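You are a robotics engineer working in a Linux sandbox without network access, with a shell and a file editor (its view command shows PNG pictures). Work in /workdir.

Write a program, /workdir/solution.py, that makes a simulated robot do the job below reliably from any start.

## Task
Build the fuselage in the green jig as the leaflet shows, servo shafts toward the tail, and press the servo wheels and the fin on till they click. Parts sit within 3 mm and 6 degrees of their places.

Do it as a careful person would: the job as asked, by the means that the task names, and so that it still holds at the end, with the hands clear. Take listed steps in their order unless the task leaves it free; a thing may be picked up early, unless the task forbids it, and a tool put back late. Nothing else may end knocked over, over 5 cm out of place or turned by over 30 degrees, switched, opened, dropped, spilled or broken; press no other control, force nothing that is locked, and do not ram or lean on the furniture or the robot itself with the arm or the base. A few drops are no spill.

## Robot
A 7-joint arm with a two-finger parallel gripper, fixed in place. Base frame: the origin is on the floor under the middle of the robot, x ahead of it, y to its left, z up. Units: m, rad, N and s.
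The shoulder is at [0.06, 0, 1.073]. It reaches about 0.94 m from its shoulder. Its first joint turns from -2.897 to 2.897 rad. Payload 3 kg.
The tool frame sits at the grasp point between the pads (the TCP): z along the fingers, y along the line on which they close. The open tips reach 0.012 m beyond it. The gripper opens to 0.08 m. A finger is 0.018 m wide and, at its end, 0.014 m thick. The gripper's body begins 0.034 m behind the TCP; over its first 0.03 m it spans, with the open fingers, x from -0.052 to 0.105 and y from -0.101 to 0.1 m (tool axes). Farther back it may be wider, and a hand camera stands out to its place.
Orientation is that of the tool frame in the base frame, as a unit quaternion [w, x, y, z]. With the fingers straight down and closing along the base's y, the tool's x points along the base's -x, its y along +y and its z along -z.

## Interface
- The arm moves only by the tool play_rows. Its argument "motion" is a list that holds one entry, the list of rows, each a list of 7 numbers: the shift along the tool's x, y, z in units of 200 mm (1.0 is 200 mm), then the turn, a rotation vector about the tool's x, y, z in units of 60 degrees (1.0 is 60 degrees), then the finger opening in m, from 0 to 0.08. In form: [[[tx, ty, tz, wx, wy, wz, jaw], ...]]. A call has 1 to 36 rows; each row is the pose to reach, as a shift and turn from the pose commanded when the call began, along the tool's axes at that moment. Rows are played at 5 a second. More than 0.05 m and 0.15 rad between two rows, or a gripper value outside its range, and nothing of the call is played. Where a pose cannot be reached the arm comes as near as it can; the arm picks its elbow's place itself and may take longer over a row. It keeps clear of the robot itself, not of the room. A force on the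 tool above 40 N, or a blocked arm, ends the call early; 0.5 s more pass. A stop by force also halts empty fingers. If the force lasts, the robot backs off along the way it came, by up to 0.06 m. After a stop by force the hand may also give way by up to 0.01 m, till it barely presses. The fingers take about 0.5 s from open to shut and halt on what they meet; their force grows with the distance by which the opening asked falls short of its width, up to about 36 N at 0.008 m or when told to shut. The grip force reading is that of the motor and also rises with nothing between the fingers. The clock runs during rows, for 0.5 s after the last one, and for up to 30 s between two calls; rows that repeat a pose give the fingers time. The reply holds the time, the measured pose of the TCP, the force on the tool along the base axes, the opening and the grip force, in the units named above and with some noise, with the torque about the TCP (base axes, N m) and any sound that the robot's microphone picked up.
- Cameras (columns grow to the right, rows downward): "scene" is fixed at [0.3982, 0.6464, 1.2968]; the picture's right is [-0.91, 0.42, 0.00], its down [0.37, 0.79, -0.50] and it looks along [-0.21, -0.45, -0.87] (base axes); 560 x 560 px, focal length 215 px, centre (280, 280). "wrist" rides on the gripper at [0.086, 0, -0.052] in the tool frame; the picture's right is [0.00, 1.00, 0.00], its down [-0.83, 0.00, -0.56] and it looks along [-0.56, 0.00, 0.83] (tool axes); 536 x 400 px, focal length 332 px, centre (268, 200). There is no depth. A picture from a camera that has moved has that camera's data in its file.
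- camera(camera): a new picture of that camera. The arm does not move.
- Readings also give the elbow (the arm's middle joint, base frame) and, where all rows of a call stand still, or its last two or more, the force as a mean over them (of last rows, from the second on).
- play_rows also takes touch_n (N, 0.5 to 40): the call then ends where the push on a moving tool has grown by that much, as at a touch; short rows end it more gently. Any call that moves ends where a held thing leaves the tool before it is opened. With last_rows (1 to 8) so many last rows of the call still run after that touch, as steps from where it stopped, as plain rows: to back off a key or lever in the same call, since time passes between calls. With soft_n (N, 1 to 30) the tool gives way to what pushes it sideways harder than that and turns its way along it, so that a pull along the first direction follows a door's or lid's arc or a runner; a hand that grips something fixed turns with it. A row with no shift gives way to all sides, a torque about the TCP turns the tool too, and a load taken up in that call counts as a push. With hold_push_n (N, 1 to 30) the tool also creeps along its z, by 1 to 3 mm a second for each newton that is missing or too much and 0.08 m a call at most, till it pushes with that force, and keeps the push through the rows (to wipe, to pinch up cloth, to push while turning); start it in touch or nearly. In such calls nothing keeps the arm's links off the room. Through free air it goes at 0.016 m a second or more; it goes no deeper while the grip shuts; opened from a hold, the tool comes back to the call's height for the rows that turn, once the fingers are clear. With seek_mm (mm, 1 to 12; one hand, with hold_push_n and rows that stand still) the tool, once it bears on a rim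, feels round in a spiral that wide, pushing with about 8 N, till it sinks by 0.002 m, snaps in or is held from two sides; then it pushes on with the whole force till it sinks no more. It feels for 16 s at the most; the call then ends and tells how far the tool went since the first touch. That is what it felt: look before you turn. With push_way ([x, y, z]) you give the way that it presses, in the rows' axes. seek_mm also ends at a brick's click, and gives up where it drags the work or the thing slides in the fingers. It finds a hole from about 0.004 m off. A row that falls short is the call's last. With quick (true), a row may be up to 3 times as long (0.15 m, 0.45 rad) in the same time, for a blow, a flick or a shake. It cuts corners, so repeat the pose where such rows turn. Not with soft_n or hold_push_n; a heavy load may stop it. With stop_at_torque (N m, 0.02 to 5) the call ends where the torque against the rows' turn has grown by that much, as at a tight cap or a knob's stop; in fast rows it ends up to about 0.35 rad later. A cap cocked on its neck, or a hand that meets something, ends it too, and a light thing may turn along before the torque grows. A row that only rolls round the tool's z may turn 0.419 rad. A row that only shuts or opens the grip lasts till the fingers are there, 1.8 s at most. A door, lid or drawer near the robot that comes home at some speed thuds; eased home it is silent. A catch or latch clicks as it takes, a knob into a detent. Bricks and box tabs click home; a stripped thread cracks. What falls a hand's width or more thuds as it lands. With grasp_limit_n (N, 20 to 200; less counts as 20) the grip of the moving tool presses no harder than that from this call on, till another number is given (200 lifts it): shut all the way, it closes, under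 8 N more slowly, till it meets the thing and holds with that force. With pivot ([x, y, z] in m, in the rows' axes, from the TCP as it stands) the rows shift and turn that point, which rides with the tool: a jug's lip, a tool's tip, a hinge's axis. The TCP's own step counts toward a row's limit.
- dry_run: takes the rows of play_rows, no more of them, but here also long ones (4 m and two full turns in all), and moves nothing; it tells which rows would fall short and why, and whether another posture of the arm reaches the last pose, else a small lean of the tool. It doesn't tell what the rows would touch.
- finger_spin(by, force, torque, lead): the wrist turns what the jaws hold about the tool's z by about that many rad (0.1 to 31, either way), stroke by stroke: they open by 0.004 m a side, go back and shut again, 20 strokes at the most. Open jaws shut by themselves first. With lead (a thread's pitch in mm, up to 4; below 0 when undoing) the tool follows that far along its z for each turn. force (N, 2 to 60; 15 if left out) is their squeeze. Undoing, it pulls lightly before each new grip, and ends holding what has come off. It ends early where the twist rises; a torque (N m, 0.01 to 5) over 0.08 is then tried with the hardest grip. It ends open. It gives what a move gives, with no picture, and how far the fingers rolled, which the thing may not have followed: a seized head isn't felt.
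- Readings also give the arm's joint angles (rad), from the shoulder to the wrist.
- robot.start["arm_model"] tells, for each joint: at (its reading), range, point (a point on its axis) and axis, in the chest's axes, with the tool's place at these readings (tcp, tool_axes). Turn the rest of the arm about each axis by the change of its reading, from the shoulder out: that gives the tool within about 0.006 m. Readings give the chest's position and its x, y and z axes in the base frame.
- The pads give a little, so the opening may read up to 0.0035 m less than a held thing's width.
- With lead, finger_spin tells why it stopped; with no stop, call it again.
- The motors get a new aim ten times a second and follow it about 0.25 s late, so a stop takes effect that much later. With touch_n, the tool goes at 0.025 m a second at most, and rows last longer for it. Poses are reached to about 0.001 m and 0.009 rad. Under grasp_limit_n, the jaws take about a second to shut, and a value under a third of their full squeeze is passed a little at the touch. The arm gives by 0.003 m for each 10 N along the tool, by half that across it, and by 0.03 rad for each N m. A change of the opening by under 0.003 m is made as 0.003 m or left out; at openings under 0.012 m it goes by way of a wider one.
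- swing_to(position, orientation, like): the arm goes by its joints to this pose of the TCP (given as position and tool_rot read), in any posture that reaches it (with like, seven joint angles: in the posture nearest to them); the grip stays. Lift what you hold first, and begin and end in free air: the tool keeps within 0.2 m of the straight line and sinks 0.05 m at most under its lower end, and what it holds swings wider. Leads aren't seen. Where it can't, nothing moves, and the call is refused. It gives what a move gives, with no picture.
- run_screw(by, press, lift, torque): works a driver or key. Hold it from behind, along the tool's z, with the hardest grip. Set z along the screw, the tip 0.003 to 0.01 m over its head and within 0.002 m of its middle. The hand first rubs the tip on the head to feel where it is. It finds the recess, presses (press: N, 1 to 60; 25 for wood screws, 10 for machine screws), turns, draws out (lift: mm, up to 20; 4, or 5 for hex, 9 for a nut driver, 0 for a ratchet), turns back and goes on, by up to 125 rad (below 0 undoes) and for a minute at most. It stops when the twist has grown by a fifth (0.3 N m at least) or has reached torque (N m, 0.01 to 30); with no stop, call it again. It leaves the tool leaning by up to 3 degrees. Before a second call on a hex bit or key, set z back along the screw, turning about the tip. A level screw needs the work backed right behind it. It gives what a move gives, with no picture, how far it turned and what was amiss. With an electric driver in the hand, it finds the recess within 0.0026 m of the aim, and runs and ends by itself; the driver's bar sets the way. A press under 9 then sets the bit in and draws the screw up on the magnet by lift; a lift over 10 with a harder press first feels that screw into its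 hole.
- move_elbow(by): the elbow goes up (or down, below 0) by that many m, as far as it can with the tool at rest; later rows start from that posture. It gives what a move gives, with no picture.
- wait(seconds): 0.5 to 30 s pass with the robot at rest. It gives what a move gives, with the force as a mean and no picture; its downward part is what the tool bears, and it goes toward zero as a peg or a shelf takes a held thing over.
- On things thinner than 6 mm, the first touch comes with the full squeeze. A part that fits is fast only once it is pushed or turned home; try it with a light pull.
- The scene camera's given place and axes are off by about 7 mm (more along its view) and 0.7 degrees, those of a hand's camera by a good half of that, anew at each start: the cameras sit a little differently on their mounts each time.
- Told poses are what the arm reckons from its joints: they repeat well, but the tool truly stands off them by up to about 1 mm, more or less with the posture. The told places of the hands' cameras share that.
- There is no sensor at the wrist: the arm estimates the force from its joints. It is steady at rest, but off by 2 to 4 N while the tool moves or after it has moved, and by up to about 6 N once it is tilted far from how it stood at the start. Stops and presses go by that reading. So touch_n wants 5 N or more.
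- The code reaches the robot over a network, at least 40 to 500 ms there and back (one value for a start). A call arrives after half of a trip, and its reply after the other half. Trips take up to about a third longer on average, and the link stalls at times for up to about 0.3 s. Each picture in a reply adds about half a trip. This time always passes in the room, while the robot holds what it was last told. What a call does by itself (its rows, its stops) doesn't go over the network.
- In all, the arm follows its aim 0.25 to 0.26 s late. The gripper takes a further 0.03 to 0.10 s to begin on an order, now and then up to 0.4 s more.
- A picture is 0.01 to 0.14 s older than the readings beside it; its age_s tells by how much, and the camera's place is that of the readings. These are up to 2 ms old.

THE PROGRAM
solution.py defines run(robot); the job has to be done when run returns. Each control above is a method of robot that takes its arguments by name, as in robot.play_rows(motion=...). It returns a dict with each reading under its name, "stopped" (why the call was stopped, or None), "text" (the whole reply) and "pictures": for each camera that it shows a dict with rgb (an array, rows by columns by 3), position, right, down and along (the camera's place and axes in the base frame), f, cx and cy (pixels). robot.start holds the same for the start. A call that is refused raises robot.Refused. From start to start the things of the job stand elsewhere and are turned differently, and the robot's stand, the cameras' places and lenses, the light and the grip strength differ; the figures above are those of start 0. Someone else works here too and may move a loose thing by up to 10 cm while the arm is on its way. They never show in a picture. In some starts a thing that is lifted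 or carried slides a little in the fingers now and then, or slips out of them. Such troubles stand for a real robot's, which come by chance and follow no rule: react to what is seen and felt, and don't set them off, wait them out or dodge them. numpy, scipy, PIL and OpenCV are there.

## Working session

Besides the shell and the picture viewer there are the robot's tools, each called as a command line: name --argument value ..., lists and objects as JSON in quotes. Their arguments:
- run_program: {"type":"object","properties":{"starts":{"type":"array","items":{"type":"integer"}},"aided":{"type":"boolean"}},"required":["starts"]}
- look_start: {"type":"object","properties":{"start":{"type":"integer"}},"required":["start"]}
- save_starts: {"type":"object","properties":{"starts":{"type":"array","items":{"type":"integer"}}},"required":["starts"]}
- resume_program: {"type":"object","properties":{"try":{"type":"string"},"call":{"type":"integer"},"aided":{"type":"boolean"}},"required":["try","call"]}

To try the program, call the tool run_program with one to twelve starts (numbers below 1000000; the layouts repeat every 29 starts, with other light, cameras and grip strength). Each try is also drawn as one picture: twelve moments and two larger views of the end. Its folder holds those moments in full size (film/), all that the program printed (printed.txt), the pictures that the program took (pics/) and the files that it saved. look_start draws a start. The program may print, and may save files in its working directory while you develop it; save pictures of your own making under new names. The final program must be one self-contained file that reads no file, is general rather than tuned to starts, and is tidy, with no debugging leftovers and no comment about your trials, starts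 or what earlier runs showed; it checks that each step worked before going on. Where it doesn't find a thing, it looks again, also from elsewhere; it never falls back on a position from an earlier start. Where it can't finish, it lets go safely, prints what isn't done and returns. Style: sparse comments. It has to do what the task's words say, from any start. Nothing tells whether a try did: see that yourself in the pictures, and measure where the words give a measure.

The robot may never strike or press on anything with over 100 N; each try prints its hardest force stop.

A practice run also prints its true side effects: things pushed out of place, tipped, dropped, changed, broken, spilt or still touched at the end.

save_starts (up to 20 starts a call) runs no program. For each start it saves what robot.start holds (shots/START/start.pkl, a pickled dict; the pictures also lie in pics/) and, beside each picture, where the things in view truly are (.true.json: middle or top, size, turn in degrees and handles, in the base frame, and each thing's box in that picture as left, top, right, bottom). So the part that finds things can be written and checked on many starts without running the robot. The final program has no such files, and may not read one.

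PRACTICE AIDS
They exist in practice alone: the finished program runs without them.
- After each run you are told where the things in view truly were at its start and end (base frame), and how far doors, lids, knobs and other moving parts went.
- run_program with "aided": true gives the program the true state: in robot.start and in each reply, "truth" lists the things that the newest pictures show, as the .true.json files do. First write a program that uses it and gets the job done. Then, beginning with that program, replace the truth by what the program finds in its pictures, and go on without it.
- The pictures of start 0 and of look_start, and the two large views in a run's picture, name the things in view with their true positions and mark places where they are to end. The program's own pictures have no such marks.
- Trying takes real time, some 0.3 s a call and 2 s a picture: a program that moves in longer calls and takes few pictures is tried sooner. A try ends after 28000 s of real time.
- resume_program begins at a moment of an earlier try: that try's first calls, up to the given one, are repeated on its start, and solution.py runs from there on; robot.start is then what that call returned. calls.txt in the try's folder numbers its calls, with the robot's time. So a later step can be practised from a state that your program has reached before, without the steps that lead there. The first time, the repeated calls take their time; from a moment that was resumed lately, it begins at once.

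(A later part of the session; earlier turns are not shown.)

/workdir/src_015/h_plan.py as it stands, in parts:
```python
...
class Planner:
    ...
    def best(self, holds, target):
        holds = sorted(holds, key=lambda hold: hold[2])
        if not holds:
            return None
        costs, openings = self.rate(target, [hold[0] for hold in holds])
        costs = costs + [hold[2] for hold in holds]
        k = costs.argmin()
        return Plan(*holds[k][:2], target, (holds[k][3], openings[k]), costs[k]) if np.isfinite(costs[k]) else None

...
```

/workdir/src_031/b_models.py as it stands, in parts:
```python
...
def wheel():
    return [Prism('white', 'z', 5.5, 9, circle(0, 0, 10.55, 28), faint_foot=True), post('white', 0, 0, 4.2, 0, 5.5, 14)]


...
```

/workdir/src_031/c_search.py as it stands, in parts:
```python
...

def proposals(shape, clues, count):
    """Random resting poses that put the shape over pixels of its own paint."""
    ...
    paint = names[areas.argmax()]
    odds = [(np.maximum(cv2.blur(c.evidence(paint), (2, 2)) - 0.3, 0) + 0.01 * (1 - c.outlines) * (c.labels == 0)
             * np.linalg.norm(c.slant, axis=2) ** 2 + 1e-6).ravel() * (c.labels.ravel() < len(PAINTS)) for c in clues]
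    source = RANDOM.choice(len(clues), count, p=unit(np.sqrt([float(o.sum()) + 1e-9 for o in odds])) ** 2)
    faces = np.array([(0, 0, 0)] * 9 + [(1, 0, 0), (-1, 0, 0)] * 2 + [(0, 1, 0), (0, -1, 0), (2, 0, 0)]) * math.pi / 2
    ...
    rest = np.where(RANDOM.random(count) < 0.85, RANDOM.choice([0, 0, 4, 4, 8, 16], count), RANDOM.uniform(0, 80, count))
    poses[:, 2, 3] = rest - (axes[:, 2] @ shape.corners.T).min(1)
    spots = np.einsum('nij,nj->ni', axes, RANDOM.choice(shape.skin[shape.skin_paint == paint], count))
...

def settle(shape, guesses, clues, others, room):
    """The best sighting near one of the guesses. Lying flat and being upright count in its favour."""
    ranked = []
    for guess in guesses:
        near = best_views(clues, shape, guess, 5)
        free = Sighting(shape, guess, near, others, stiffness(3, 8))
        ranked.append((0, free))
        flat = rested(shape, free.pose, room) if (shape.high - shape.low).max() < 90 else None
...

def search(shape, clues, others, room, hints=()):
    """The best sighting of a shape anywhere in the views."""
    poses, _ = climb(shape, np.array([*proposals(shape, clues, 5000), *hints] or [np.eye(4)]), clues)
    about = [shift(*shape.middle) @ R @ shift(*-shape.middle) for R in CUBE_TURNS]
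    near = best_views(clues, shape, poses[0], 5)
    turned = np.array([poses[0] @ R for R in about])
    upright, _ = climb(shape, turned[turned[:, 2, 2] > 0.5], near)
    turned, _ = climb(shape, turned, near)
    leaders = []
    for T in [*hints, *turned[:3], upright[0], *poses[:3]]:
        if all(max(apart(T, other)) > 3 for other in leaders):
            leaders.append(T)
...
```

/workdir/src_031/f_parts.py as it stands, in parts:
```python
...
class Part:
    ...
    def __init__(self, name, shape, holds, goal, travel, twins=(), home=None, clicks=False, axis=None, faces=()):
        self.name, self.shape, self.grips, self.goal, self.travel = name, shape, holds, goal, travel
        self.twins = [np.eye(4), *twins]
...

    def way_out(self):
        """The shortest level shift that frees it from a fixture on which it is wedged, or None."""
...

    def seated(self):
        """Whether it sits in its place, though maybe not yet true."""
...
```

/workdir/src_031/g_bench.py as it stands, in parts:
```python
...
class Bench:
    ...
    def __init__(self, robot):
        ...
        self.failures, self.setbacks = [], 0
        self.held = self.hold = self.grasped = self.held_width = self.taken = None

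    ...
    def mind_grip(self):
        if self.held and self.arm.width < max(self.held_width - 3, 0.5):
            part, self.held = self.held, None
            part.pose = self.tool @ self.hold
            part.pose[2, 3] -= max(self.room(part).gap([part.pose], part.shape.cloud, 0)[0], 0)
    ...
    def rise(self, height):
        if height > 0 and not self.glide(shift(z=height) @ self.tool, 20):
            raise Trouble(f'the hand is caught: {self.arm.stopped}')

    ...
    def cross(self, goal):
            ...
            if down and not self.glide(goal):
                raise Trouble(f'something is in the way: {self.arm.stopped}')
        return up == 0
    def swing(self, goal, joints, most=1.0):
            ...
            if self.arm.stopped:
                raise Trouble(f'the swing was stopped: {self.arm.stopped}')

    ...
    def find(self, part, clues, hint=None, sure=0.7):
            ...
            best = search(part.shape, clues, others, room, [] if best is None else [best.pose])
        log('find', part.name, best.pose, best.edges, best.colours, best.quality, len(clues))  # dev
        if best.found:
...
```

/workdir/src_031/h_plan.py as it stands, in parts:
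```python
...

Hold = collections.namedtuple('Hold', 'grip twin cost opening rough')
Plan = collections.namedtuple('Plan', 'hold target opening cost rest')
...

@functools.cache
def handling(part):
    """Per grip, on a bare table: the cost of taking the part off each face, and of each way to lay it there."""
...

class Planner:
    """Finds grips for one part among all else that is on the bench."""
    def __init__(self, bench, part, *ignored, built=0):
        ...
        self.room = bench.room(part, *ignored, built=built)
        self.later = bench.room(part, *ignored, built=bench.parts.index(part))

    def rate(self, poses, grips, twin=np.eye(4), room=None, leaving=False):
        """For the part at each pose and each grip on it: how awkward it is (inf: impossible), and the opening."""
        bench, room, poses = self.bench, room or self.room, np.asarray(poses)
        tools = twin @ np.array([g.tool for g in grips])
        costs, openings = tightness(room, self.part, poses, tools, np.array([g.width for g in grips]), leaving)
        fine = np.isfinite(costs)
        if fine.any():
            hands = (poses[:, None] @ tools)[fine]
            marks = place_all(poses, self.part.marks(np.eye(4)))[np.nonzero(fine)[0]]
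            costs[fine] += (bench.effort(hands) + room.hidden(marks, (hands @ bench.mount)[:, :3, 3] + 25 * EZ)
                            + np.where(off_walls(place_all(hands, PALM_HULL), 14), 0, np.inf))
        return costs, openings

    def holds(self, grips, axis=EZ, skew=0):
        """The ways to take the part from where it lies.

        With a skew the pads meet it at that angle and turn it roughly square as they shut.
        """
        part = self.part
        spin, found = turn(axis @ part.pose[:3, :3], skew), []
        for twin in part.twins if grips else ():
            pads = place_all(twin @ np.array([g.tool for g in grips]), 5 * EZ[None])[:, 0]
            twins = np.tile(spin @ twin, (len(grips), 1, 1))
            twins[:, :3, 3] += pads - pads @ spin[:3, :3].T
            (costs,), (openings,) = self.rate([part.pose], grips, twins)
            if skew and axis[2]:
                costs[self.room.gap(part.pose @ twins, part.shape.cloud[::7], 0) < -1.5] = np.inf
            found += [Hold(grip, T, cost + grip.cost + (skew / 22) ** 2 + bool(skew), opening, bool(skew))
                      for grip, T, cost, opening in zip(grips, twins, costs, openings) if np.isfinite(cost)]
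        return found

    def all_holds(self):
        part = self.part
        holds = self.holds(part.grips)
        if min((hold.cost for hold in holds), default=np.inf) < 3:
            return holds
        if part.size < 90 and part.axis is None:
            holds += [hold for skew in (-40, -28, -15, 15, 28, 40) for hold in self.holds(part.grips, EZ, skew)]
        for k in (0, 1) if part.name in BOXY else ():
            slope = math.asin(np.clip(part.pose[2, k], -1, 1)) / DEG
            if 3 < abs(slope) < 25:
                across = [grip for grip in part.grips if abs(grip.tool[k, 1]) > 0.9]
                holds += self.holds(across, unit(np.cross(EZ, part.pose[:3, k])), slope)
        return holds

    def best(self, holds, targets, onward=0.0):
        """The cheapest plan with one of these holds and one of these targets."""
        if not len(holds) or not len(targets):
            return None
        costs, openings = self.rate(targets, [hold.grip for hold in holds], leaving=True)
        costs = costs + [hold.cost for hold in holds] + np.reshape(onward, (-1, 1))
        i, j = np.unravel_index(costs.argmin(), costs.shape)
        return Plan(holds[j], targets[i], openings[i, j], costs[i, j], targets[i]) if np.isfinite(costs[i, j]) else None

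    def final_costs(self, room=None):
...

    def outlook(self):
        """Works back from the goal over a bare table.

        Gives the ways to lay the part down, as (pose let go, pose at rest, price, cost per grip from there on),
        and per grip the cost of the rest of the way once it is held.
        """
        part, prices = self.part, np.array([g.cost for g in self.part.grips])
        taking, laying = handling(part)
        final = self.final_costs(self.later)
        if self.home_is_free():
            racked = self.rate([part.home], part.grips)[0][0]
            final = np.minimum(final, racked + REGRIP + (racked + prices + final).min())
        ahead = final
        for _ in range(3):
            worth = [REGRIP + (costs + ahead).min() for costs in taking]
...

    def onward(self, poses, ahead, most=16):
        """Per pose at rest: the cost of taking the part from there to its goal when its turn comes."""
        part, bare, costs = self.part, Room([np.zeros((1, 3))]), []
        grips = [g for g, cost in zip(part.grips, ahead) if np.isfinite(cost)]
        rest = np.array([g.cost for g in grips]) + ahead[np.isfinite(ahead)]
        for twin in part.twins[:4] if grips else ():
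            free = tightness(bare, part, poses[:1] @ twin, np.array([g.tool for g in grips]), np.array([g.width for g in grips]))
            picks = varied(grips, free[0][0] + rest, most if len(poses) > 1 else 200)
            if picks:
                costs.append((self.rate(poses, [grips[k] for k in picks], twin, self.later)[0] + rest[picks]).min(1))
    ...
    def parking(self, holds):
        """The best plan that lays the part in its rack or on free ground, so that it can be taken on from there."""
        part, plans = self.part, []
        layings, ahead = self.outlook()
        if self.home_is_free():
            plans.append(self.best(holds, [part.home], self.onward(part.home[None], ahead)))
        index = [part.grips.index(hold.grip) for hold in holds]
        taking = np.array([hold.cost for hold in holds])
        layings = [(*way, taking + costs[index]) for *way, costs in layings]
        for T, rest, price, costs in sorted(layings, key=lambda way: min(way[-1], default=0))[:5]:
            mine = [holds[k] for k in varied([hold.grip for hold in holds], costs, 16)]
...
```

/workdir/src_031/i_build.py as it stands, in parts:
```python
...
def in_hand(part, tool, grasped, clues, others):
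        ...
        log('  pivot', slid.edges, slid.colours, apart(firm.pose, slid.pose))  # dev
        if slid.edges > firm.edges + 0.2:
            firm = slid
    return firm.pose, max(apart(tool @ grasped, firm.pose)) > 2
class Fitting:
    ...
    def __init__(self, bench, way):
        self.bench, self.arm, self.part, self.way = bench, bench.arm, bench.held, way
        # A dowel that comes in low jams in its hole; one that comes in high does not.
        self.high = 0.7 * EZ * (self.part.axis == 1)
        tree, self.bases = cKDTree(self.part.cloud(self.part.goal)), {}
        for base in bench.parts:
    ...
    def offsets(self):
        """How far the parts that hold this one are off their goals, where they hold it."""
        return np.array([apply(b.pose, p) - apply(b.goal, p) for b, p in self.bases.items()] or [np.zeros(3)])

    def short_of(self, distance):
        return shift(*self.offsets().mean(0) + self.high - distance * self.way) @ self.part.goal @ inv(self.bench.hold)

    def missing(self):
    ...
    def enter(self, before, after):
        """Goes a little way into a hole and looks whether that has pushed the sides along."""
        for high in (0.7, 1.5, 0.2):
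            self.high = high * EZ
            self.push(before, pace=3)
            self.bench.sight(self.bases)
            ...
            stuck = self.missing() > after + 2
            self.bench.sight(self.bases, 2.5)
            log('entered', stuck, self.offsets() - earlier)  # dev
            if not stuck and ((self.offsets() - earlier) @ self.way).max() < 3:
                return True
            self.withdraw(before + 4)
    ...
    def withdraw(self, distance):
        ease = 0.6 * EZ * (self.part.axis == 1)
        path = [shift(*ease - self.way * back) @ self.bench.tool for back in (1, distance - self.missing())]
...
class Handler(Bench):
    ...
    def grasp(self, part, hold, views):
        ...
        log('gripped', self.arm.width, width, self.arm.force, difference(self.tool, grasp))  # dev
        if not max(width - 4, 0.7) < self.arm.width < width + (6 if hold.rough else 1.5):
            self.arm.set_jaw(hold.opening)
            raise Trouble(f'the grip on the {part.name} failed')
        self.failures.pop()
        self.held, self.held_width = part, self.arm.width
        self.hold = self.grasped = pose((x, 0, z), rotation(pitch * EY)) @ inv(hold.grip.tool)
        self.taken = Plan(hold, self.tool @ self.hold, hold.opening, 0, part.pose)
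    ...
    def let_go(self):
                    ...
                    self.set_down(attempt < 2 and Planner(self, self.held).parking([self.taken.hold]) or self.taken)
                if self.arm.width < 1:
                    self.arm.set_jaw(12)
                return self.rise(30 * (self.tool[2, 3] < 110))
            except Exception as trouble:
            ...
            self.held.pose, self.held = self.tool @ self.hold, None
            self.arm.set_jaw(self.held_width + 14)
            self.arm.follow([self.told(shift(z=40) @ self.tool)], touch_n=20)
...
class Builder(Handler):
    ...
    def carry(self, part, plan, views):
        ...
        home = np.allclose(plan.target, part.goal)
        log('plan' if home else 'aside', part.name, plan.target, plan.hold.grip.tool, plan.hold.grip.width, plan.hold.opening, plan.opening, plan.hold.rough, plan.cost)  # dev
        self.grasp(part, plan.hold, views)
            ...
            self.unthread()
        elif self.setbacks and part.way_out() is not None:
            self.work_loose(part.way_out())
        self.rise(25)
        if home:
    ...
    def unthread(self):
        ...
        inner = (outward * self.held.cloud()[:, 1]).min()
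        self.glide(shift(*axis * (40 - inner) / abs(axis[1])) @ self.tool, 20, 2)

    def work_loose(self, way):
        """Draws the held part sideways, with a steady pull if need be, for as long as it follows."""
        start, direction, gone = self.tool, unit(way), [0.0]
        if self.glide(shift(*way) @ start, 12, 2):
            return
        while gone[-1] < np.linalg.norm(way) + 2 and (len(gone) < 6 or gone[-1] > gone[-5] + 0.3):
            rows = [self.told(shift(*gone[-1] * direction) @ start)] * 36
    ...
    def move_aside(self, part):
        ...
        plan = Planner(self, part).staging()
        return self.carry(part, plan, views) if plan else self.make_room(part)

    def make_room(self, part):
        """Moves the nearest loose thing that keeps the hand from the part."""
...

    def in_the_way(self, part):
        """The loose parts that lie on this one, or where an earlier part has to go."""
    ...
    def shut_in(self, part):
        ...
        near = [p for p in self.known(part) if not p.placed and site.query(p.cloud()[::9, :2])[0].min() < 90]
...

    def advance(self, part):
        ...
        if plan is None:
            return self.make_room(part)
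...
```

```bash
cd /workdir; rm -f DROP; cat > tmp/e1.py <<'E'
from ed import *
# --- perception
edit('c_search.py',
('''    ranked = []
    for guess in guesses:
        near = best_views(clues, shape, guess, 5)
''','''    ranked = []
    for guess in guesses:
        near = best_views(clues, shape, guess, 5)
        guess = lengthwise(shape, guess, near)
'''),
('''def settle(shape,''','''def lengthwise(shape, T, clues):
    """The best pose along the length of a rod, whose edges say little about that."""
    size = shape.high - shape.low
    if np.sort(size)[1] > size.max() / 10:
        return T
    poses = np.array([T @ shift(*step * (size == size.max())) for step in np.arange(-45, 46, 1.5)])
    return poses[(Scorer(shape, clues, 0.7, 1500)(poses) - 0.0005 * np.abs(np.arange(-30, 31))).argmax()]


def settle('''+'shape,'),
('''def search(shape, clues, others, room, hints=()):
    """The best sighting of a shape anywhere in the views."""
    poses, _ = climb(shape, np.array([*proposals(shape, clues, 5000), *hints] or [np.eye(4)]), clues)
    about = [shift(*shape.middle) @ R @ shift(*-shape.middle) for R in CUBE_TURNS]
    near = best_views(clues, shape, poses[0], 5)
    turned = np.array([poses[0] @ R for R in about])
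    upright, _ = climb(shape, turned[turned[:, 2, 2] > 0.5], near)
    turned, _ = climb(shape, turned, near)
    leaders = []
    for T in [*hints, *turned[:3], upright[0], *poses[:3]]:
''','''def dots_shown(T, views, others):
    """Above 0 where a wheel's dotted face is seen as the pose has it, below 0 where its hub is seen instead."""
    radii, angles = np.array([2.5, 3.5, 4.5, 5.5, 7.5, 8, 8.5])[:, None], np.arange(96) * math.pi / 48
    votes = []
    for view in views:
        facing = unit(view.camera[:3, 3] - T[:3, 3]) @ T[:3, 2]
        face = np.full((7, 96), 7.25 + 1.75 * np.sign(facing))
        points = apply(T, np.dstack([radii * np.cos(angles), radii * np.sin(angles), face]))
        shown = view.visible(points.reshape(-1, 3), others).reshape(face.shape)
        if abs(facing) > 0.45 and shown.mean() > 0.4:
            light = np.log(sample(view.smooth[..., 1], view.project(points)) + 10)
            light = (light - np.median(light[shown])) * shown / shown.mean()
            dots = np.abs((light[4:] * np.exp(12j * angles)).mean(1)).max()
            votes.append(facing * (dots - 0.4 * np.abs(light[:4]).mean()))
    return np.mean(votes or [0])


def search(shape, clues, others, room, hints=(), on_table=False):
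    """The best sighting of a shape anywhere in the views, or only on the bare table, where white hardly shows."""
    poses = proposals(shape, clues, 15000 if on_table else 5000, on_table)
    poses, _ = climb(shape, np.array([*poses, *hints] or [np.eye(4)]), clues)
    about = [shift(*shape.middle) @ R @ shift(*-shape.middle) for R in CUBE_TURNS]
    near = best_views(clues, shape, poses[0], 5)
    turned = np.array([poses[0] @ R for R in about])
    upright, _ = climb(shape, turned[turned[:, 2, 2] > 0.5], near)
    turned, _ = climb(shape, turned, near)
    leaders = []
    for T in [*hints, *turned[:3], upright[0], *poses[:3]]:
'''),
('''def proposals(shape, clues, count):''','''def proposals(shape, clues, count, on_table):'''),
('''    odds = [(np.maximum(cv2.blur(c.evidence(paint), (2, 2)) - 0.3, 0) + 0.01 * (1 - c.outlines) * (c.labels == 0)
             * np.linalg.norm(c.slant, axis=2) ** 2 + 1e-6).ravel() * (c.labels.ravel() < len(PAINTS)) for c in clues]
''','''    odds = [np.maximum(cv2.blur(c.evidence(paint), (2, 2)) - 0.3, 0) * (c.labels < len(PAINTS)) * (not on_table)
            + 0.01 * (1 - c.outlines) * (c.labels == 0) * np.linalg.norm(c.slant, axis=2) ** 2 for c in clues]
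    odds = [o.ravel() + 1e-9 for o in odds]
'''),
('''    poses[:, 2, 3] = rest - (''','''    poses[:, 2, 3] = rest * (not on_table) - ('''),
('''np.sqrt([float(o.sum()) + 1e-9 for o in odds])''','''np.sqrt([float(o.sum()) for o in odds])'''),
)
edit('b_models.py',
('''    return [Prism('white', 'z', 5.5, 9, circle(0, 0, 10.55, 28), faint_foot=True), post('white', 0, 0, 4.2, 0, 5.5, 14)]''',
'''    return [Prism('white', 'z', 5.5, 9, circle(0, 0, 10.55, 28), faint_foot=True),
            Prism('white', 'z', 0, 5.5, circle(0, 0, 4.2, 14), [circle(0, 0, 2.3, 10)])]'''))
edit('g_bench.py',
('''        log('find', part.name''','''        if part.name == 'servo wheel':
            if best.quality < 0.7:
                best = max(best, search(part.shape, clues, others, room, on_table=True), key=lambda seen: seen.quality)
            near = best_views(clues, part.shape, best.pose, 2)
            if dots_shown(best.pose, [clue.view for clue in near], others) < -0.025:
                log('flipped')  # dev
                best = settle(part.shape, [best.pose @ shift(z=14.5) @ turn(EX, 180)], clues, others, room)
        log('find', part.name'''),
('''        if self.held and self.arm.width < max(self.held_width - 3, 0.5):
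            part, self.held = self.held, None
''','''        if self.held and (self.arm.width < self.least_width or 'left the tool' in str(self.arm.stopped)):
            part, self.held = self.held, None
            self.arm.set_jaw(self.taken.hold.grip.width + 4)
'''),
('self.held = self.hold = self.grasped = self.held_width = self.taken = None','self.held = self.hold = self.grasped = self.least_width = self.taken = None'),
)
# --- parts
between('f_parts.py','    def way_out(self):','    def seated(self):','''    def core(self):
        """Points a little way inside it."""
        picks = slice(0, None, 1 + len(self.shape.skin) // 400)
        return apply(self.pose, self.shape.skin[picks] - 1.3 * self.shape.skin_normal[picks])

''')
edit('f_parts.py',('self.name, self.shape, self.grips, self.goal, self.travel = name, shape, holds, goal, travel','self.name, self.shape, self.grips, self.goal, self.travel = name, shape, tuple(holds), goal, travel'))
# --- planner
edit('h_plan.py',
("'grip twin cost opening rough')","'grip twin cost opening rough way', defaults=[None])"))
between('h_plan.py','@functools.cache\ndef handling','class Planner:','''def on_bare_table(part, T, grips, leaving=False):
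    tools, widths = np.array([g.tool for g in grips]), np.array([g.width for g in grips])
    return tightness(Room([np.zeros((1, 3))]), part, T[None], tools, widths, leaving)[0][0]


@functools.cache
def taking(part):
    """Per face and grip: the cost of taking the part off that face."""
    return [np.min([on_bare_table(part, grounded(part, face @ twin), part.grips) for twin in part.twins], 0)
            + [g.cost for g in part.grips] for face in part.faces]


@functools.cache
def laying(part, grips):
    """The ways to lay the part down: the pose let go, the face that it ends on, the price, and the cost per grip."""
    ways = [(shift(z=height) @ grounded(part, T), k, price + height / 3) for k, face in enumerate(part.faces)
            for T, price in slants(part, face) for height in ((0, 4, 9) if part.size < 25 and price < 1 else (0,))]
    return [(T, k, price, price + on_bare_table(part, T, grips, True)) for T, k, price in ways]


def bites(part, tools):
    """Centres tools on what lies between their fingers. Returns them, the widths, and how unsure each bite is."""
    picks = slice(0, None, 1 + len(part.shape.points) // 900)
    local = inv(part.pose) @ tools
    x, y, z = np.einsum('nji,npj->inp', local[:, :3, :3], part.shape.points[picks] - local[:, None, :3, 3])
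    depth, column = np.minimum(9 - np.abs(x), TIP - z) * (z > -9), (np.abs(x) < 9) & (z < TIP) & (z > -35)
    ends, spans, doubt = [], [], 0
    for side in (-1, 1):
        ends.append(np.where(column, side * y, -99).max(1))
        touch = (depth > 0) & (side * y > ends[-1][:, None] - 0.8)
        square = np.maximum(*(side * local[:, :3, 1] @ n[picks].T for n in (part.shape.n1, part.shape.n2)))
        doubt += (np.arccos((square * touch).max(1).clip(0, 1)) / (25 * DEG)) ** 2 + 1 / ((depth * touch).max(1) + 0.01)
        spans.append([np.where(touch, way, -99).max(1) for way in (x, z, -x, -z)])
    widths = np.ceil(sum(ends))
    askew = np.maximum(-(spans[0] + np.roll(spans[1], 2, 0)).min(0) - 1.5, 0) / np.maximum(widths, 1)
    return sideways(tools, (ends[1] - ends[0]) / 2), widths, doubt + (askew / 0.35) ** 2


def sideways(tools, distances):
    moved = tools.copy()
    moved[:, :3, 3] += tools[:, :3, 1] * distances[:, None]
    return moved


''')
edit('h_plan.py',
('''        self.later = bench.room(part, *ignored, built=bench.parts.index(part))
''','''        self.later = bench.room(part, *ignored, built=bench.parts.index(part))
        self.built = [(p.shape, p.pose if p.placed else p.goal) for k, p in enumerate(bench.parts) if p.placed or k < built]

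    @functools.cached_property
    def roof(self):
        return Room([np.zeros((1, 3)), *(apply(T, shape.cloud) for shape, T in self.built)])

    def covered(self):
        """Whether the part lies under the fuselage."""
        core = self.part.core()
        astray = self.part.error()[0] > 25 and not self.part.threaded()
        return astray and (self.roof.height(core, 0) > core[:, 2] + 3).mean() > 0.03

    def wedged(self):
        return FIXTURES.contains(self.part.core()).mean() > (0.04 if self.bench.setbacks else 0.12)

    @functools.cached_property
    def ways_out(self):
        """If the part cannot be lifted where it lies: the shortest level shifts that free it."""
        if not (self.covered() or self.wedged()):
            return []
        core, ways = self.part.core(), []

        def sunk(points):
            return np.any([shape.contains(apply(inv(T), points)) for shape, T in [(FIXTURES, np.eye(4)), *self.built]], 0).mean()

        for length, yaw in itertools.product(range(2, 90, 2), range(0, 360, 30)):
            way = length * turn(EZ, yaw)[:3, 0]
            if (yaw not in dict(ways) and (self.roof.height(core + way, 3) < core[:, 2]).all() and not sunk(core + way)
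                    and all(sunk(core + share * way) < sunk(core) + 0.02 for share in (0.25, 0.5, 0.75))):
                ways.append((yaw, way))
        return [way for _, way in ways]

    def freeing(self, holds):
        """Those of the holds that get the part out to where it can be lifted, each with its way there."""
        if not self.ways_out:
            return holds
        found = []
        for hold in holds:
            tool = self.part.pose @ hold.twin @ hold.grip.tool
            hand = np.vstack([finger_points(hold.grip.width), PALM.cloud])
            ways = (way for way in self.ways_out
                    if self.room.gap([shift(*share * way) @ tool for share in (0.3, 0.6, 1)], hand, 0).min() > 0)
            found += [hold._replace(way=way, cost=hold.cost + np.linalg.norm(way) / 15) for way in itertools.islice(ways, 1)]
        return found
'''),
('''if np.isfinite(cost)]
        return found

    def all_holds''','''if np.isfinite(cost)]
        return self.freeing(found)

    def pinches(self, count=9000):
        """Holds beyond the part's own grips: anywhere that the fingers get down on two sides of it."""
        part, tips = self.part, FINGER_SKIN[FINGER_SKIN[:, 2] > -9]
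        angles = RANDOM.uniform(-1, 1, (count, 3)) * (180, 50, 30) * (RANDOM.random((count, 3)) < (1, 0.7, 0.3))
        tools = np.tile(np.eye(4), (count, 1, 1))
        tools[:, :3, :3] = DOWN[:3, :3] @ Rotation.from_euler('ZYX', angles, degrees=True).as_matrix()
        on_pad = RANDOM.uniform((-8, 0, -4), (8, 0, 11), (count, 3))
        tools[:, :3, 3] = RANDOM.choice(part.cloud(), count) - np.einsum('nij,nj->ni', tools[:, :3, :3], on_pad)
        found = []
        for batch in np.split(tools, count // 500):
            batch, widths, _ = bites(part, batch)
            gaps = [self.room.gap(sideways(batch @ flip, widths / 2 + play), tips, 1)
                    for flip in (np.eye(4), HALF_TURN) for play in (0, 3)]
            batch[:, 2, 3] += np.maximum(0.7 - np.min(gaps, 0), 0)
            batch, widths, doubts = bites(part, batch)
            doubts += np.linalg.norm(batch[:, :3, 3] - apply(part.pose, part.shape.middle), axis=1) / 80
            found += [Grip(inv(part.pose) @ tool, width, doubt) for tool, width, doubt in zip(batch, widths, doubts)
                      if 2 < width < 75 and doubt < 9]
        grips = sorted(found, key=lambda grip: grip.cost)[:600]
        holds = sorted(self.holds(grips, twins=part.twins[:1]), key=lambda hold: hold.cost)
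        return [hold._replace(rough=True) for hold in holds[:60]]

    def all_holds'''),
('def holds(self, grips, axis=EZ, skew=0):','def holds(self, grips, axis=EZ, skew=0, twins=None):'),
('''        for twin in part.twins if grips else ():
            pads = place_all(twin @ np.array([g.tool for g in grips]), 5 * EZ[None])[:, 0]
            twins = np.tile(spin @ twin, (len(grips), 1, 1))
            twins[:, :3, 3] += pads - pads @ spin[:3, :3].T
            (costs,), (openings,) = self.rate([part.pose], grips, twins)
            if skew and axis[2]:
                costs[self.room.gap(part.pose @ twins, part.shape.cloud[::7], 0) < -1.5] = np.inf
''','''        for twin in (twins or part.twins) if grips else ():
            pads = place_all(twin @ np.array([g.tool for g in grips]), 5 * EZ[None])[:, 0]
            turned = np.tile(spin @ twin, (len(grips), 1, 1))
            turned[:, :3, 3] += pads - pads @ spin[:3, :3].T
            (costs,), (openings,) = self.rate([part.pose], grips, turned)
            if skew and axis[2]:
                costs[self.room.gap(part.pose @ turned, part.shape.cloud[::7], 0) < -1.5] = np.inf
'''),
('zip(grips, twins, costs, openings)','zip(grips, turned, costs, openings)'),
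)
between('h_plan.py','    def outlook(self):','    def onward(','''    def outlook(self):
        """Works back from the goal over a bare table: the cost of the rest of the way, per face and per grip."""
        part, prices = self.part, np.array([g.cost for g in self.part.grips])
        final = self.final_costs(self.later)
        if self.home_is_free():
            racked = self.rate([part.home], part.grips)[0][0]
            final = np.minimum(final, racked + REGRIP + (racked + prices + final).min())
        ahead = final
        for _ in range(3):
            worth = [REGRIP + (costs + ahead).min() for costs in taking(part)]
            ahead = np.min([final, *(costs + worth[k] for _, k, _, costs in laying(part, part.grips))], 0)
        return worth, ahead

''')
edit('h_plan.py',
('''        part, bare, costs = self.part, Room([np.zeros((1, 3))]), []
''','''        part, costs = self.part, []
'''),
('''            free = tightness(bare, part, poses[:1] @ twin, np.array([g.tool for g in grips]), np.array([g.width for g in grips]))
            picks = varied(grips, free[0][0] + rest, most if len(poses) > 1 else 200)
''','''            picks = varied(grips, on_bare_table(part, poses[0] @ twin, grips) + rest, most if len(poses) > 1 else 200)
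'''),
('''        part, plans = self.part, []
        layings, ahead = self.outlook()
''','''        if not holds:
            return None
        part, plans = self.part, []
        worth, ahead = self.outlook()
'''),
('''        index = [part.grips.index(hold.grip) for hold in holds]
        taking = np.array([hold.cost for hold in holds])
        layings = [(*way, taking + costs[index]) for *way, costs in layings]
''','''        grips = part.grips if holds[0].grip in part.grips else tuple(hold.grip for hold in holds)
        index, so_far = [grips.index(hold.grip) for hold in holds], np.array([hold.cost for hold in holds])
        layings = [(T, grounded(part, part.faces[k]), price, so_far + costs[index] + worth[k])
                   for T, k, price, costs in laying(part, grips)]
'''),
("key=lambda way: min(way[-1], default=0))[:5]","key=lambda way: way[-1].min())[:5]"),
)
# --- build
edit('i_build.py',
('''        if slid.edges > firm.edges + 0.2:
''','''        if slid.edges > firm.edges + 0.2 and slid.colours > max(firm.colours - 0.1, 0):
'''),
('''        # A dowel that comes in low jams in its hole; one that comes in high does not.
        self.high = 0.7 * EZ * (self.part.axis == 1)
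''','''        self.level, self.pitch = self.part.axis == 1, 0
'''),
('''        return np.array([apply(b.pose, p) - apply(b.goal, p) for b, p in self.bases.items()] or [np.zeros(3)])

    def short_of(self, distance):
        return shift(*self.offsets().mean(0) + self.high - distance * self.way) @ self.part.goal @ inv(self.bench.hold)
''','''        offsets = [apply(b.pose, p) - apply(b.goal, p) for b, p in self.bases.items()] or [np.zeros(3)]
        return np.array(offsets) * (1, 1, not self.level)

    def short_of(self, distance):
        # A dowel that comes in low jams in its hole, so it is aimed a little high.
        place = shift(*self.offsets().mean(0) + 0.5 * EZ * self.level - distance * self.way)
        return place @ self.part.goal @ inv(self.bench.hold) @ turn(EY, self.pitch)
'''),
('''        for high in (0.7, 1.5, 0.2):
            self.high = high * EZ
''','''        for change in (0, -0.9, 1.7, -2.5):
            self.pitch += change
'''),
('''            self.bench.sight(self.bases, 2.5)
        return False
''','''            self.bench.sight(self.bases, 2.5)
        self.pitch = 0
        return False
'''),
('ease = 0.6 * EZ * (self.part.axis == 1)','ease = 0.6 * EZ * self.level'),
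('''        if not max(width - 4, 0.7) < self.arm.width < width + (6 if hold.rough else 1.5):
''','''        fouled = hold.rough and room.gap([self.tool], finger_points(self.arm.width - 1), 0)[0] < -2
        least, most = (0.7, width + 6) if hold.rough else (max(width - 4, 0.7), width + 1.5)
        if fouled or not least < self.arm.width < most:
'''),
('''        self.held, self.held_width = part, self.arm.width
''','''        self.held, self.least_width = part, 0.5 if hold.rough else max(self.arm.width - 3, 0.5)
'''),
('''                if self.arm.width < 1:
                    self.arm.set_jaw(12)
                return''','''                if attempt and self.taken:
                    self.glide(shift(z=-2) @ self.tool, 7, 2)
                    self.arm.set_jaw(self.taken.opening if attempt == 1 else 0)
                return'''),
('self.arm.set_jaw(self.held_width + 14)','self.arm.set_jaw(self.arm.width + 14)'),
('''        log('plan' if home''','''        wedged = Planner(self, part).wedged()
        log('plan' if home'''),
('plan.hold.rough, plan.cost)  # dev','plan.hold.rough, plan.hold.way, plan.hold.cost, plan.cost)  # dev'),
('''        elif self.setbacks and part.way_out() is not None:
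            self.work_loose(part.way_out())
''','''        elif plan.hold.way is not None:
            self.draw_out(plan.hold.way, wedged)
'''),
('axis * (40 - inner)','axis * (52 - inner)'),
('''    def work_loose(self, way):
        """Draws the held part sideways, with a steady pull if need be, for as long as it follows."""
        start, direction, gone = self.tool, unit(way), [0.0]
        if self.glide(shift(*way) @ start, 12, 2):
            return
''','''    def draw_out(self, way, wedged):
        """Draws the held part sideways; a wedged one with a steady pull, for as long as it follows."""
        start, direction, gone = self.tool, unit(way), [0.0]
        if self.glide(shift(*way) @ start, 12, 2):
            return
        if not wedged:
            self.release(self.taken.opening)
            raise Trouble('there is no way out for the part')
'''),
('return self.carry(part, plan, views) if plan else self.make_room(part)','return self.carry(part, plan, views) if plan else self.make_room(part, views)'),
('            return self.make_room(part)\n','            return self.make_room(part, views)\n'),
)
between('i_build.py','    def make_room(self','    def in_the_way(','''    def make_room(self, part, views):
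        """Where none of a part's own grips fits: pinches it anyhow, or moves a loose thing that is in the way."""
        planner, tree = Planner(self, part), cKDTree(part.cloud()[:, :2])
        pinch = planner.parking(planner.pinches())
        distances = {other: tree.query(other.cloud()[::9, :2])[0].min() for other in self.known(part) if not other.placed}
        for other in sorted(distances, key=distances.get)[:0 if pinch and pinch.hold.cost < 5 else 4]:
            planner = Planner(self, part, other)
            if distances[other] < 110 and (planner.all_holds() or not pinch and planner.pinches()):
                if Planner(self, other).staging():
                    return self.move_aside(other)
        if not pinch:
            raise Trouble(f'the {part.name} cannot be gripped')
        self.carry(part, pinch, views)

''')
edit('i_build.py',
('''        return [p for p in near if not Planner(self, p, built=later).all_holds() and Planner(self, p).staging()]
''','''        planners = [Planner(self, p, built=later) for p in near]
        return [p.part for p in planners if (p.covered() or not p.all_holds()) and Planner(self, p.part).staging()]
'''))
edit('g_bench.py',("raise Trouble(f'the hand is caught: {self.arm.stopped}')","raise Trouble('the hand is caught')"),
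("raise Trouble(f'something is in the way: {self.arm.stopped}')","raise Trouble('something is in the way')"),
("raise Trouble(f'the swing was stopped: {self.arm.stopped}')","raise Trouble('the swing was stopped')"))
edit('z_dev.py',('b.held = b.hold = None;','b.held = b.hold = b.taken = None;'))
E
python3 tmp/e1.py && python3 build.py; grep -n "held_width\|way_out\|handling" src/* sim.py tmp/s[234].py; cat sim.py | head -70
```

```text
2708 lines
tmp/s3.py:8:    pl=Planner(b,p); H=pl.all_holds(); lay_,ahead=pl.outlook(); tk,ly=handling(p)
"""sim.py layouts... : offline run of the planner with a perfect arm and perfect sight"""
__name0__=__name__; __name__='x'
exec(open('/workdir/tmp/t9.py').read())
class Ref(Exception): pass
class FakeArm:
    def __init__(s,b):
        s.kinematics=b.arm.kinematics; s.pose=b.arm.pose; s.width=s.jaw=80; s.snaps=0; s.stopped=None; s.force=np.zeros(3); s.b=b
        s.joints=s.kinematics.solve([s.pose])[0][0]; s.robot=type('R',(),{'Refused':Ref})
    def follow(s,path,pace=40,**o):
        s.pose=path[-1]; q,st=s.kinematics.solve([s.pose]); s.joints=q[0]
        if not np.isfinite(st[0]): OUT.append('   ! unreachable '+ypr(s.b.tool)+' q4 %.2f'%q[0,3])
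        return True
    def play(s,poses,**o):
        if o.get('hold_push_n',0)>=20: s.snaps+=1
    def set_jaw(s,mm): s.jaw=s.width=mm if mm else s.grip
    def rest(s,*a): pass
    def reaches(s,p): return True
    def swing(s,g,q): s.pose=g; s.joints=q
class Seen:
    def __init__(s,shape,T,*a,**k): s.pose=T; s.edges=s.colours=s.quality=s.score=1; s.found=True
Sighting=Fit=Seen
def in_hand(part,tool,grasped,*a): return tool@grasped,False
def best_views(*a): return []
OUT=[]
def log(*a):
    if a[0] in('aside','TROUBLE','TROUBLE again','tour','no low way') or a[0]=='plan' and (VERB or a[-1]>6): OUT.append('   '+' '.join(map(_fmt,a)))
def checkpoint(*a): pass
def note(*a): pass
def print_(*a): pass
Fitting.push=lambda s,d,**k: s.arm.follow([s.bench.told(s.short_of(max(d,0)))])
class Sim(Builder):
    def look(s): return None
    def shoot(s): return None,None
    def register(s,*a): return None
    def clues(s,*a): return []
    def remeasure(s,*a): return True
    def find(s,part,*a,**k): part.prior=np.eye(6); return Seen(None,part.pose)
    def feel_down(s,goal,*a): s.glide(goal); return False
    def grasp(s,part,hold,views): s.arm.grip=hold.grip.width; super().grasp(part,hold,views)
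    def set_down(s,plan):
        part=s.held; super().set_down(plan)
        part.pose=part.tidy(part.pose)
def make(f):
    b=offline(f); b.__class__=Sim; b.drift=np.eye(4); b.arm=FakeArm(b); return b
VERB=False
if __name0__=='__main__':
    import builtins,io,contextlib
    for n in sys.argv[1:]:
        if n=='-v': VERB=True; continue
        t=time.time(); b=make(n if '/' in n else f'lay/{n}.pkl'); OUT.clear()
        with contextlib.redirect_stdout(io.StringIO()):
            for p in b.parts:
                if not b.place(p): OUT.append('   FAILED '+p.name+' '+ypr(p.pose)); p.pose,p.placed=p.goal,True
        print(n,'%.0fs'%(time.time()-t)); print('\n'.join(dict.fromkeys(OUT)),flush=True)
```

```bash
cd /workdir; python3 - <<'E'
from ed import *
edit('i_build.py',('''                if attempt and self.taken:
                    self.glide(shift(z=-2) @ self.tool, 7, 2)
                    self.arm.set_jaw(self.taken.opening if attempt == 1 else 0)
''','''                if attempt:
                    self.glide(shift(*20 * turn(EZ, 180 * attempt)[:3, 1] - 2 * EZ) @ self.tool, 7, 3)
'''))
E
sed -i 's/b.held=b.hold=None;/b.held=b.hold=b.taken=None;/' tmp/t9.py
cat > tmp/s5.py <<'E'
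"""s5.py run:start:part:call ... : re-find the part in the last inspect note, then plan offline"""
import sys,glob; A=sys.argv[1:]; sys.argv=sys.argv[:1]; __name__='y'
exec(open('/workdir/sim.py').read().replace("Sighting=Fit=Seen","").replace("def best_views(*a): return []",""))
real=Sighting,Fit,best_views
import io,contextlib
for spec in A:
    r,s,p,c=spec.split(':'); run='%s_start%s'%(r,s); p=int(p); c=int(c)
    n=[n for n in notes(run) if n['part']==p and n['call']<=c and n['label']=='inspect'][-1]
    f=[f for f in sorted(glob.glob(f'runs/{run}/state*.pkl')) if int(f[-8:-4])<=n['call']][-1]
    Sighting,Fit,best_views=real
    b=offline(f); b.drift=np.eye(4); part=b.parts[p]
    for q,T in zip(b.parts,n['poses']): q.pose=T
    t=time.time(); seen=b.find(part,b.clues(note_views(n),part),part.pose,np.inf)
    print(spec,part.name,ypr(n['poses'][p]),'->',ypr(part.pose),'%.2f %.2f %.2f'%(seen.edges,seen.colours,seen.quality),'%.0fs'%(time.time()-t))
    Sighting=Fit=Seen; best_views=lambda *a:[]
    b.__class__=Sim; b.arm=FakeArm(b); OUT.clear(); t=time.time(); VERB=True
    with contextlib.redirect_stdout(io.StringIO()): ok=b.place(part)
    print('\n'.join(x[:190] for x in dict.fromkeys(OUT)),'\n  ',ok,'%.0fs'%(time.time()-t),flush=True)
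E
export OMP_NUM_THREADS=1 PYTHONWARNINGS=ignore
(python3 tmp/s5.py 031:124:13:871 031:125:12:688 031:126:12:805 031:128:13:753 031:129:12:847 031:131:12:634 031:133:12:797 031:134:12:760 > tmp/o1.txt 2>&1 &
python3 tmp/s5.py 031:132:11:999 031:132:14:999 031:132:17:9999 031:133:14:9999 031:124:17:9999 031:124:14:985 > tmp/o2.txt 2>&1; wait); cat tmp/o1.txt tmp/o2.txt
```

```text
Still running in the background as job /tmp/bash_jobs.1000/afd3a1975026 (pid 11148).
```

```bash
cd /workdir; cat tmp/o1.txt tmp/o2.txt
```

```text
031:124:13:871 servo wheel (312.6 -20.3 18.7 | -17.4 21.6 -38.6) -> (312.6 -20.3 18.7 | -18.4 20.8 -39.0) 0.71 0.94 1.09 1s
   aside servo wheel (99.0 -138.4 1.7|-150.0 0.0 -25.0) (-1.7 -16.7 9.8|82.5 -40.9 -177.6) 20.00 26.00 34.00 True None 5.44 10.49
   plan servo wheel (230.5 -17.0 74.0|0.0 0.0 0.0) (0.0 0.0 15.2|-120.0 0.0 -180.0) 21 35.00 35.00 False None 0.98 0.98 
   True 20s
031:125:12:688 servo wheel (404.9 -65.5 4.4 | 1.4 0.1 -51.3) -> (404.9 -65.5 4.4 | 1.3 -0.0 -51.3) 0.57 0.14 0.62 1s
   aside servo wheel (416.6 101.0 1.7|120.0 0.0 -25.0) (0.1 -13.3 20.6|-92.9 63.3 177.6) 18.00 40.00 32.00 True None 8.16 14.20
   plan servo wheel (230.5 17.0 74.0|0.0 0.0 0.0) (0.0 0.0 15.2|90.0 0.0 180.0) 21 35.00 35.00 False None 0.98 0.98 
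   True 20s
031:126:12:805 servo wheel (567.2 -76.5 -1.1 | -5.3 1.3 0.6) -> (567.4 -76.4 13.1 | 179.3 0.0 180.0) 0.47 0.86 0.81 1s
   aside servo wheel (-35.0 -95.0 0.0|150.0 0.0 0.0) (0.0 0.0 15.2|-60.0 0.0 180.0) 21 35.00 35.00 False None 0.98 3.97
   aside dowel (410.0 -120.0 19.0|90.0 0.0 0.0) (0.0 -5.2 11.0|-90.0 10.0 180.0) 6 20.00 20.00 False None 0.93 4.98
   TROUBLE the servo wheel cannot be gripped  
   False 146s
031:128:13:753 servo wheel (329.4 -3.8 11.0 | 132.8 -0.4 -0.7) -> (329.9 -3.2 27.8 | -23.4 -0.7 172.6) 0.42 0.88 0.77 1s
   TROUBLE the servo wheel cannot be gripped  
   False 74s
031:129:12:847 servo wheel (297.4 -24.2 11.5 | 3.2 -3.0 -2.1) -> (297.2 -23.5 25.0 | -151.5 0.0 -180.0) 0.43 0.86 0.77 1s
   aside dowel (410.0 -80.0 19.0|90.0 0.0 0.0) (0.0 0.0 10.7|-90.0 0.0 180.0) 6 20.00 20.00 False None 1.02 5.71
   TROUBLE the servo wheel cannot be gripped  
   False 81s
031:131:12:634 servo wheel (409.7 -62.7 -0.0 | 19.6 -0.0 0.0) -> (410.2 -59.9 12.0 | 5.4 0.2 162.7) 0.50 0.23 0.59 2s
   TROUBLE the servo wheel cannot be gripped  
   False 71s
031:133:12:797 servo wheel (376.8 -65.4 13.3 | 17.6 16.6 -116.2) -> (376.7 -65.5 13.5 | 38.9 -26.2 -120.1) 0.39 0.26 0.49 2s
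   aside tailplane (-65.0 190.0 2.0|90.0 0.0 0.0) (0.0 0.0 10.6|-90.0 0.0 180.0) 58 72.00 72.00 False None 1.38 5.42
   TROUBLE the servo wheel cannot be gripped  
   False 82s
031:134:12:760 servo wheel (406.3 -59.7 2.9 | -133.9 16.5 -13.0) -> (406.4 -59.6 2.9 | -5.9 0.2 21.5) 0.79 0.38 0.94 1s
   TROUBLE the servo wheel cannot be gripped  
   False 64s
031:132:11:999 servo (355.1 -61.3 12.5 | 170.4 -14.1 -145.8) -> (355.1 -61.3 12.5 | 170.4 -14.1 -145.8) 0.45 0.59 0.68 1s
   aside servo (115.3 -184.8 5.9|-60.0 0.0 -90.0) (1.6 -14.7 -15.5|-102.5 -35.7 20.9) 26.00 40.00 40.00 True None 1.94 16.14
   aside servo (-35.0 -215.1 17.0|180.0 0.0 -15.0) (0.0 -9.7 1.8|-90.0 50.0 180.0) 32 46.00 46.00 False None 3.81 9.38
   plan servo (225.0 -17.0 62.0|0.0 0.0 0.0) (0.0 0.0 14.7|90.0 0.0 180.0) 22.80 36.80 44.80 False None 0.78 1.39 
   True 11s
031:132:14:999 dowel (409.6 -79.9 19.2 | 89.7 9.9 0.0) -> (409.6 -79.9 19.2 | 89.7 0.0 -0.0) 0.65 0.72 0.94 1s
   aside tailplane (410.0 -185.0 14.0|90.0 0.0 0.0) (0.0 -2.1 7.7|-90.0 15.0 180.0) 58 72.00 72.00 False None 0.80 4.11
   aside tailplane (-80.0 -155.0 2.0|30.0 0.0 0.0) (0.0 0.0 10.6|-90.0 0.0 180.0) 58 72.00 72.00 False None 1.22 5.08
   TROUBLE the dowel cannot be gripped  
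   False 53s
031:132:17:9999 tailplane (495.0 -71.6 15.9 | -24.4 23.1 2.0) -> (495.0 -71.5 15.9 | -24.4 23.1 2.0) 0.75 0.60 0.99 1s
   aside tailplane (-95.0 -155.0 9.4|-60.0 15.0 0.0) (-1.8 -5.8 7.4|-98.7 -26.8 -165.2) 58.00 64.00 72.00 True None 3.67 10.26
   plan tailplane (465.0 0.0 53.0|0.0 0.0 0.0) (0.0 0.0 10.6|90.0 0.0 180.0) 58 72.00 72.00 False None 1.39 1.39 
   True 11s
031:133:14:9999 dowel (408.5 -101.1 7.7 | 87.6 -40.3 0.4) -> (408.4 -101.2 8.0 | 88.0 0.0 0.5) 0.49 0.28 0.61 1s
   aside dowel (410.0 -80.0 19.0|90.0 0.0 0.0) (5.3 -53.1 9.9|-52.0 -0.4 179.7) 7.00 16.00 29.00 True None 7.79 12.42
   aside tailplane (-50.0 190.0 2.0|90.0 0.0 0.0) (0.0 6.8 12.0|-90.0 10.0 180.0) 58 72.00 72.00 False None 1.12 5.24
   TROUBLE the dowel cannot be gripped  
   False 51s
031:124:17:9999 tailplane (424.4 -156.2 17.2 | -178.3 24.9 -2.5) -> (424.4 -156.2 17.2 | -178.3 24.9 -2.5) 0.80 0.69 1.08 1s
   aside tailplane (410.0 -185.0 14.0|90.0 0.0 0.0) (1.2 21.2 9.9|79.3 -7.4 172.2) 57.00 66.00 71.00 True None 3.05 7.42
   plan tailplane (465.0 0.0 53.0|0.0 0.0 0.0) (0.0 0.9 10.0|90.0 5.0 180.0) 58 72.00 72.00 False None 1.12 1.14 
   True 8s
031:124:14:985 dowel (412.7 -79.7 19.2 | 90.6 -0.6 0.5) -> (389.5 -79.9 19.1 | -89.6 0.0 0.4) 0.69 0.74 0.99 1s
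   plan dowel (107.0 0.0 72.0|0.0 0.0 0.0) (0.0 46.0 1.0|-90.0 0.0 180.0) 6 20.00 28.00 False None 1.77 2.09 
   True 2s
```

```bash
cd /workdir; python3 - <<'E'
from ed import *
edit('i_build.py',('''(planner.all_holds() or not pinch and planner.pinches())''','''(planner.direct() or planner.staging() or not pinch and planner.pinches())'''))
E
cat > tmp/w3.py <<'E'
__name__='y'
exec(open('/workdir/sim.py').read())
import glob
b=make(sorted(glob.glob('runs/031_start126/state*.pkl'))[0])
for p in b.parts[:12]: p.pose,p.placed=p.goal,True
p=b.parts[12]; p.pose=shift(567.4,-76.4,13.1)@turn(EX,180)
t=time.time(); pl=Planner(b,p); worth,ahead=pl.outlook(); print(worth,time.time()-t)
def pitch(g): return round(math.degrees(math.atan2(np.hypot(g.tool[0,2],g.tool[1,2]),-g.tool[2,2])))*int(np.sign(g.tool[2,0]+1e-9))
for k,c in enumerate(taking(p)): print('take',k,sorted({pitch(g) for g,x in zip(p.grips,c) if np.isfinite(x)}))
for k in range(4):
    c=np.min([c for T,kk,pr,c in laying(p,p.grips) if kk==k],0); print('lay',k,sorted({pitch(g) for g,x in zip(p.grips,c) if np.isfinite(x)}))
f=pl.final_costs(); print('final',sorted({pitch(g) for g,x in zip(p.grips,f) if np.isfinite(x)}))
H=pl.all_holds(); print(len(H),sorted({pitch(h.grip) for h in H}))
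print(len(p.grips))
E
export OMP_NUM_THREADS=1 PYTHONWARNINGS=ignore; python3 tmp/w3.py
```

```text
[np.float64(2.983989611871986), np.float64(3.8093325304677137), np.float64(6.543504859638713), np.float64(inf)] 10.979629039764404
take 0 [-30, -20, -10, 0, 10, 20, 30]
take 1 [-70, -60, -50, -40, -30, -20, -10, 0, 10, 20, 30, 40, 50, 60, 70, 80]
take 2 [-120, -110, -100, -90, -80, -70, -60, -50, -40, 60, 70, 80, 90, 100, 110, 120, 130]
take 3 [-175, -170, -165, -160, -155, -150, -145, -140, -135, -130, 150, 155, 160, 165, 170, 175, 180]
lay 0 [-50, -40, -30, -20, -10, 0, 10, 20, 30, 40, 50, 60, 70]
lay 1 [-110, -100, -90, -80, -70, -60, -50, -40, -30, -20, -10, 0, 10, 20, 30, 40, 50, 60, 70, 80, 90, 100, 110, 120]
lay 2 [-120, -110, -100, -90, -80, -70, -60, -50, -40, 60, 70, 80, 90, 100, 110, 120, 130, 135, 140]
lay 3 [-175, -170, -165, -160, -155, -150, -145, -140, -135, -130, -120, -110, -100, -90, -80, -70, -60, 80, 90, 100, 110, 120, 130, 135, 140, 145, 150, 155, 160, 165, 170, 175, 180]
final [-60, -50, -40, -30, -20, -10, 0, 10, 20, 30, 40, 50, 60]
2508 [-175, -170, -165, -160, -155, -150, -145, -140, -135, 150, 155, 160, 165, 170, 175, 180]
1512
```

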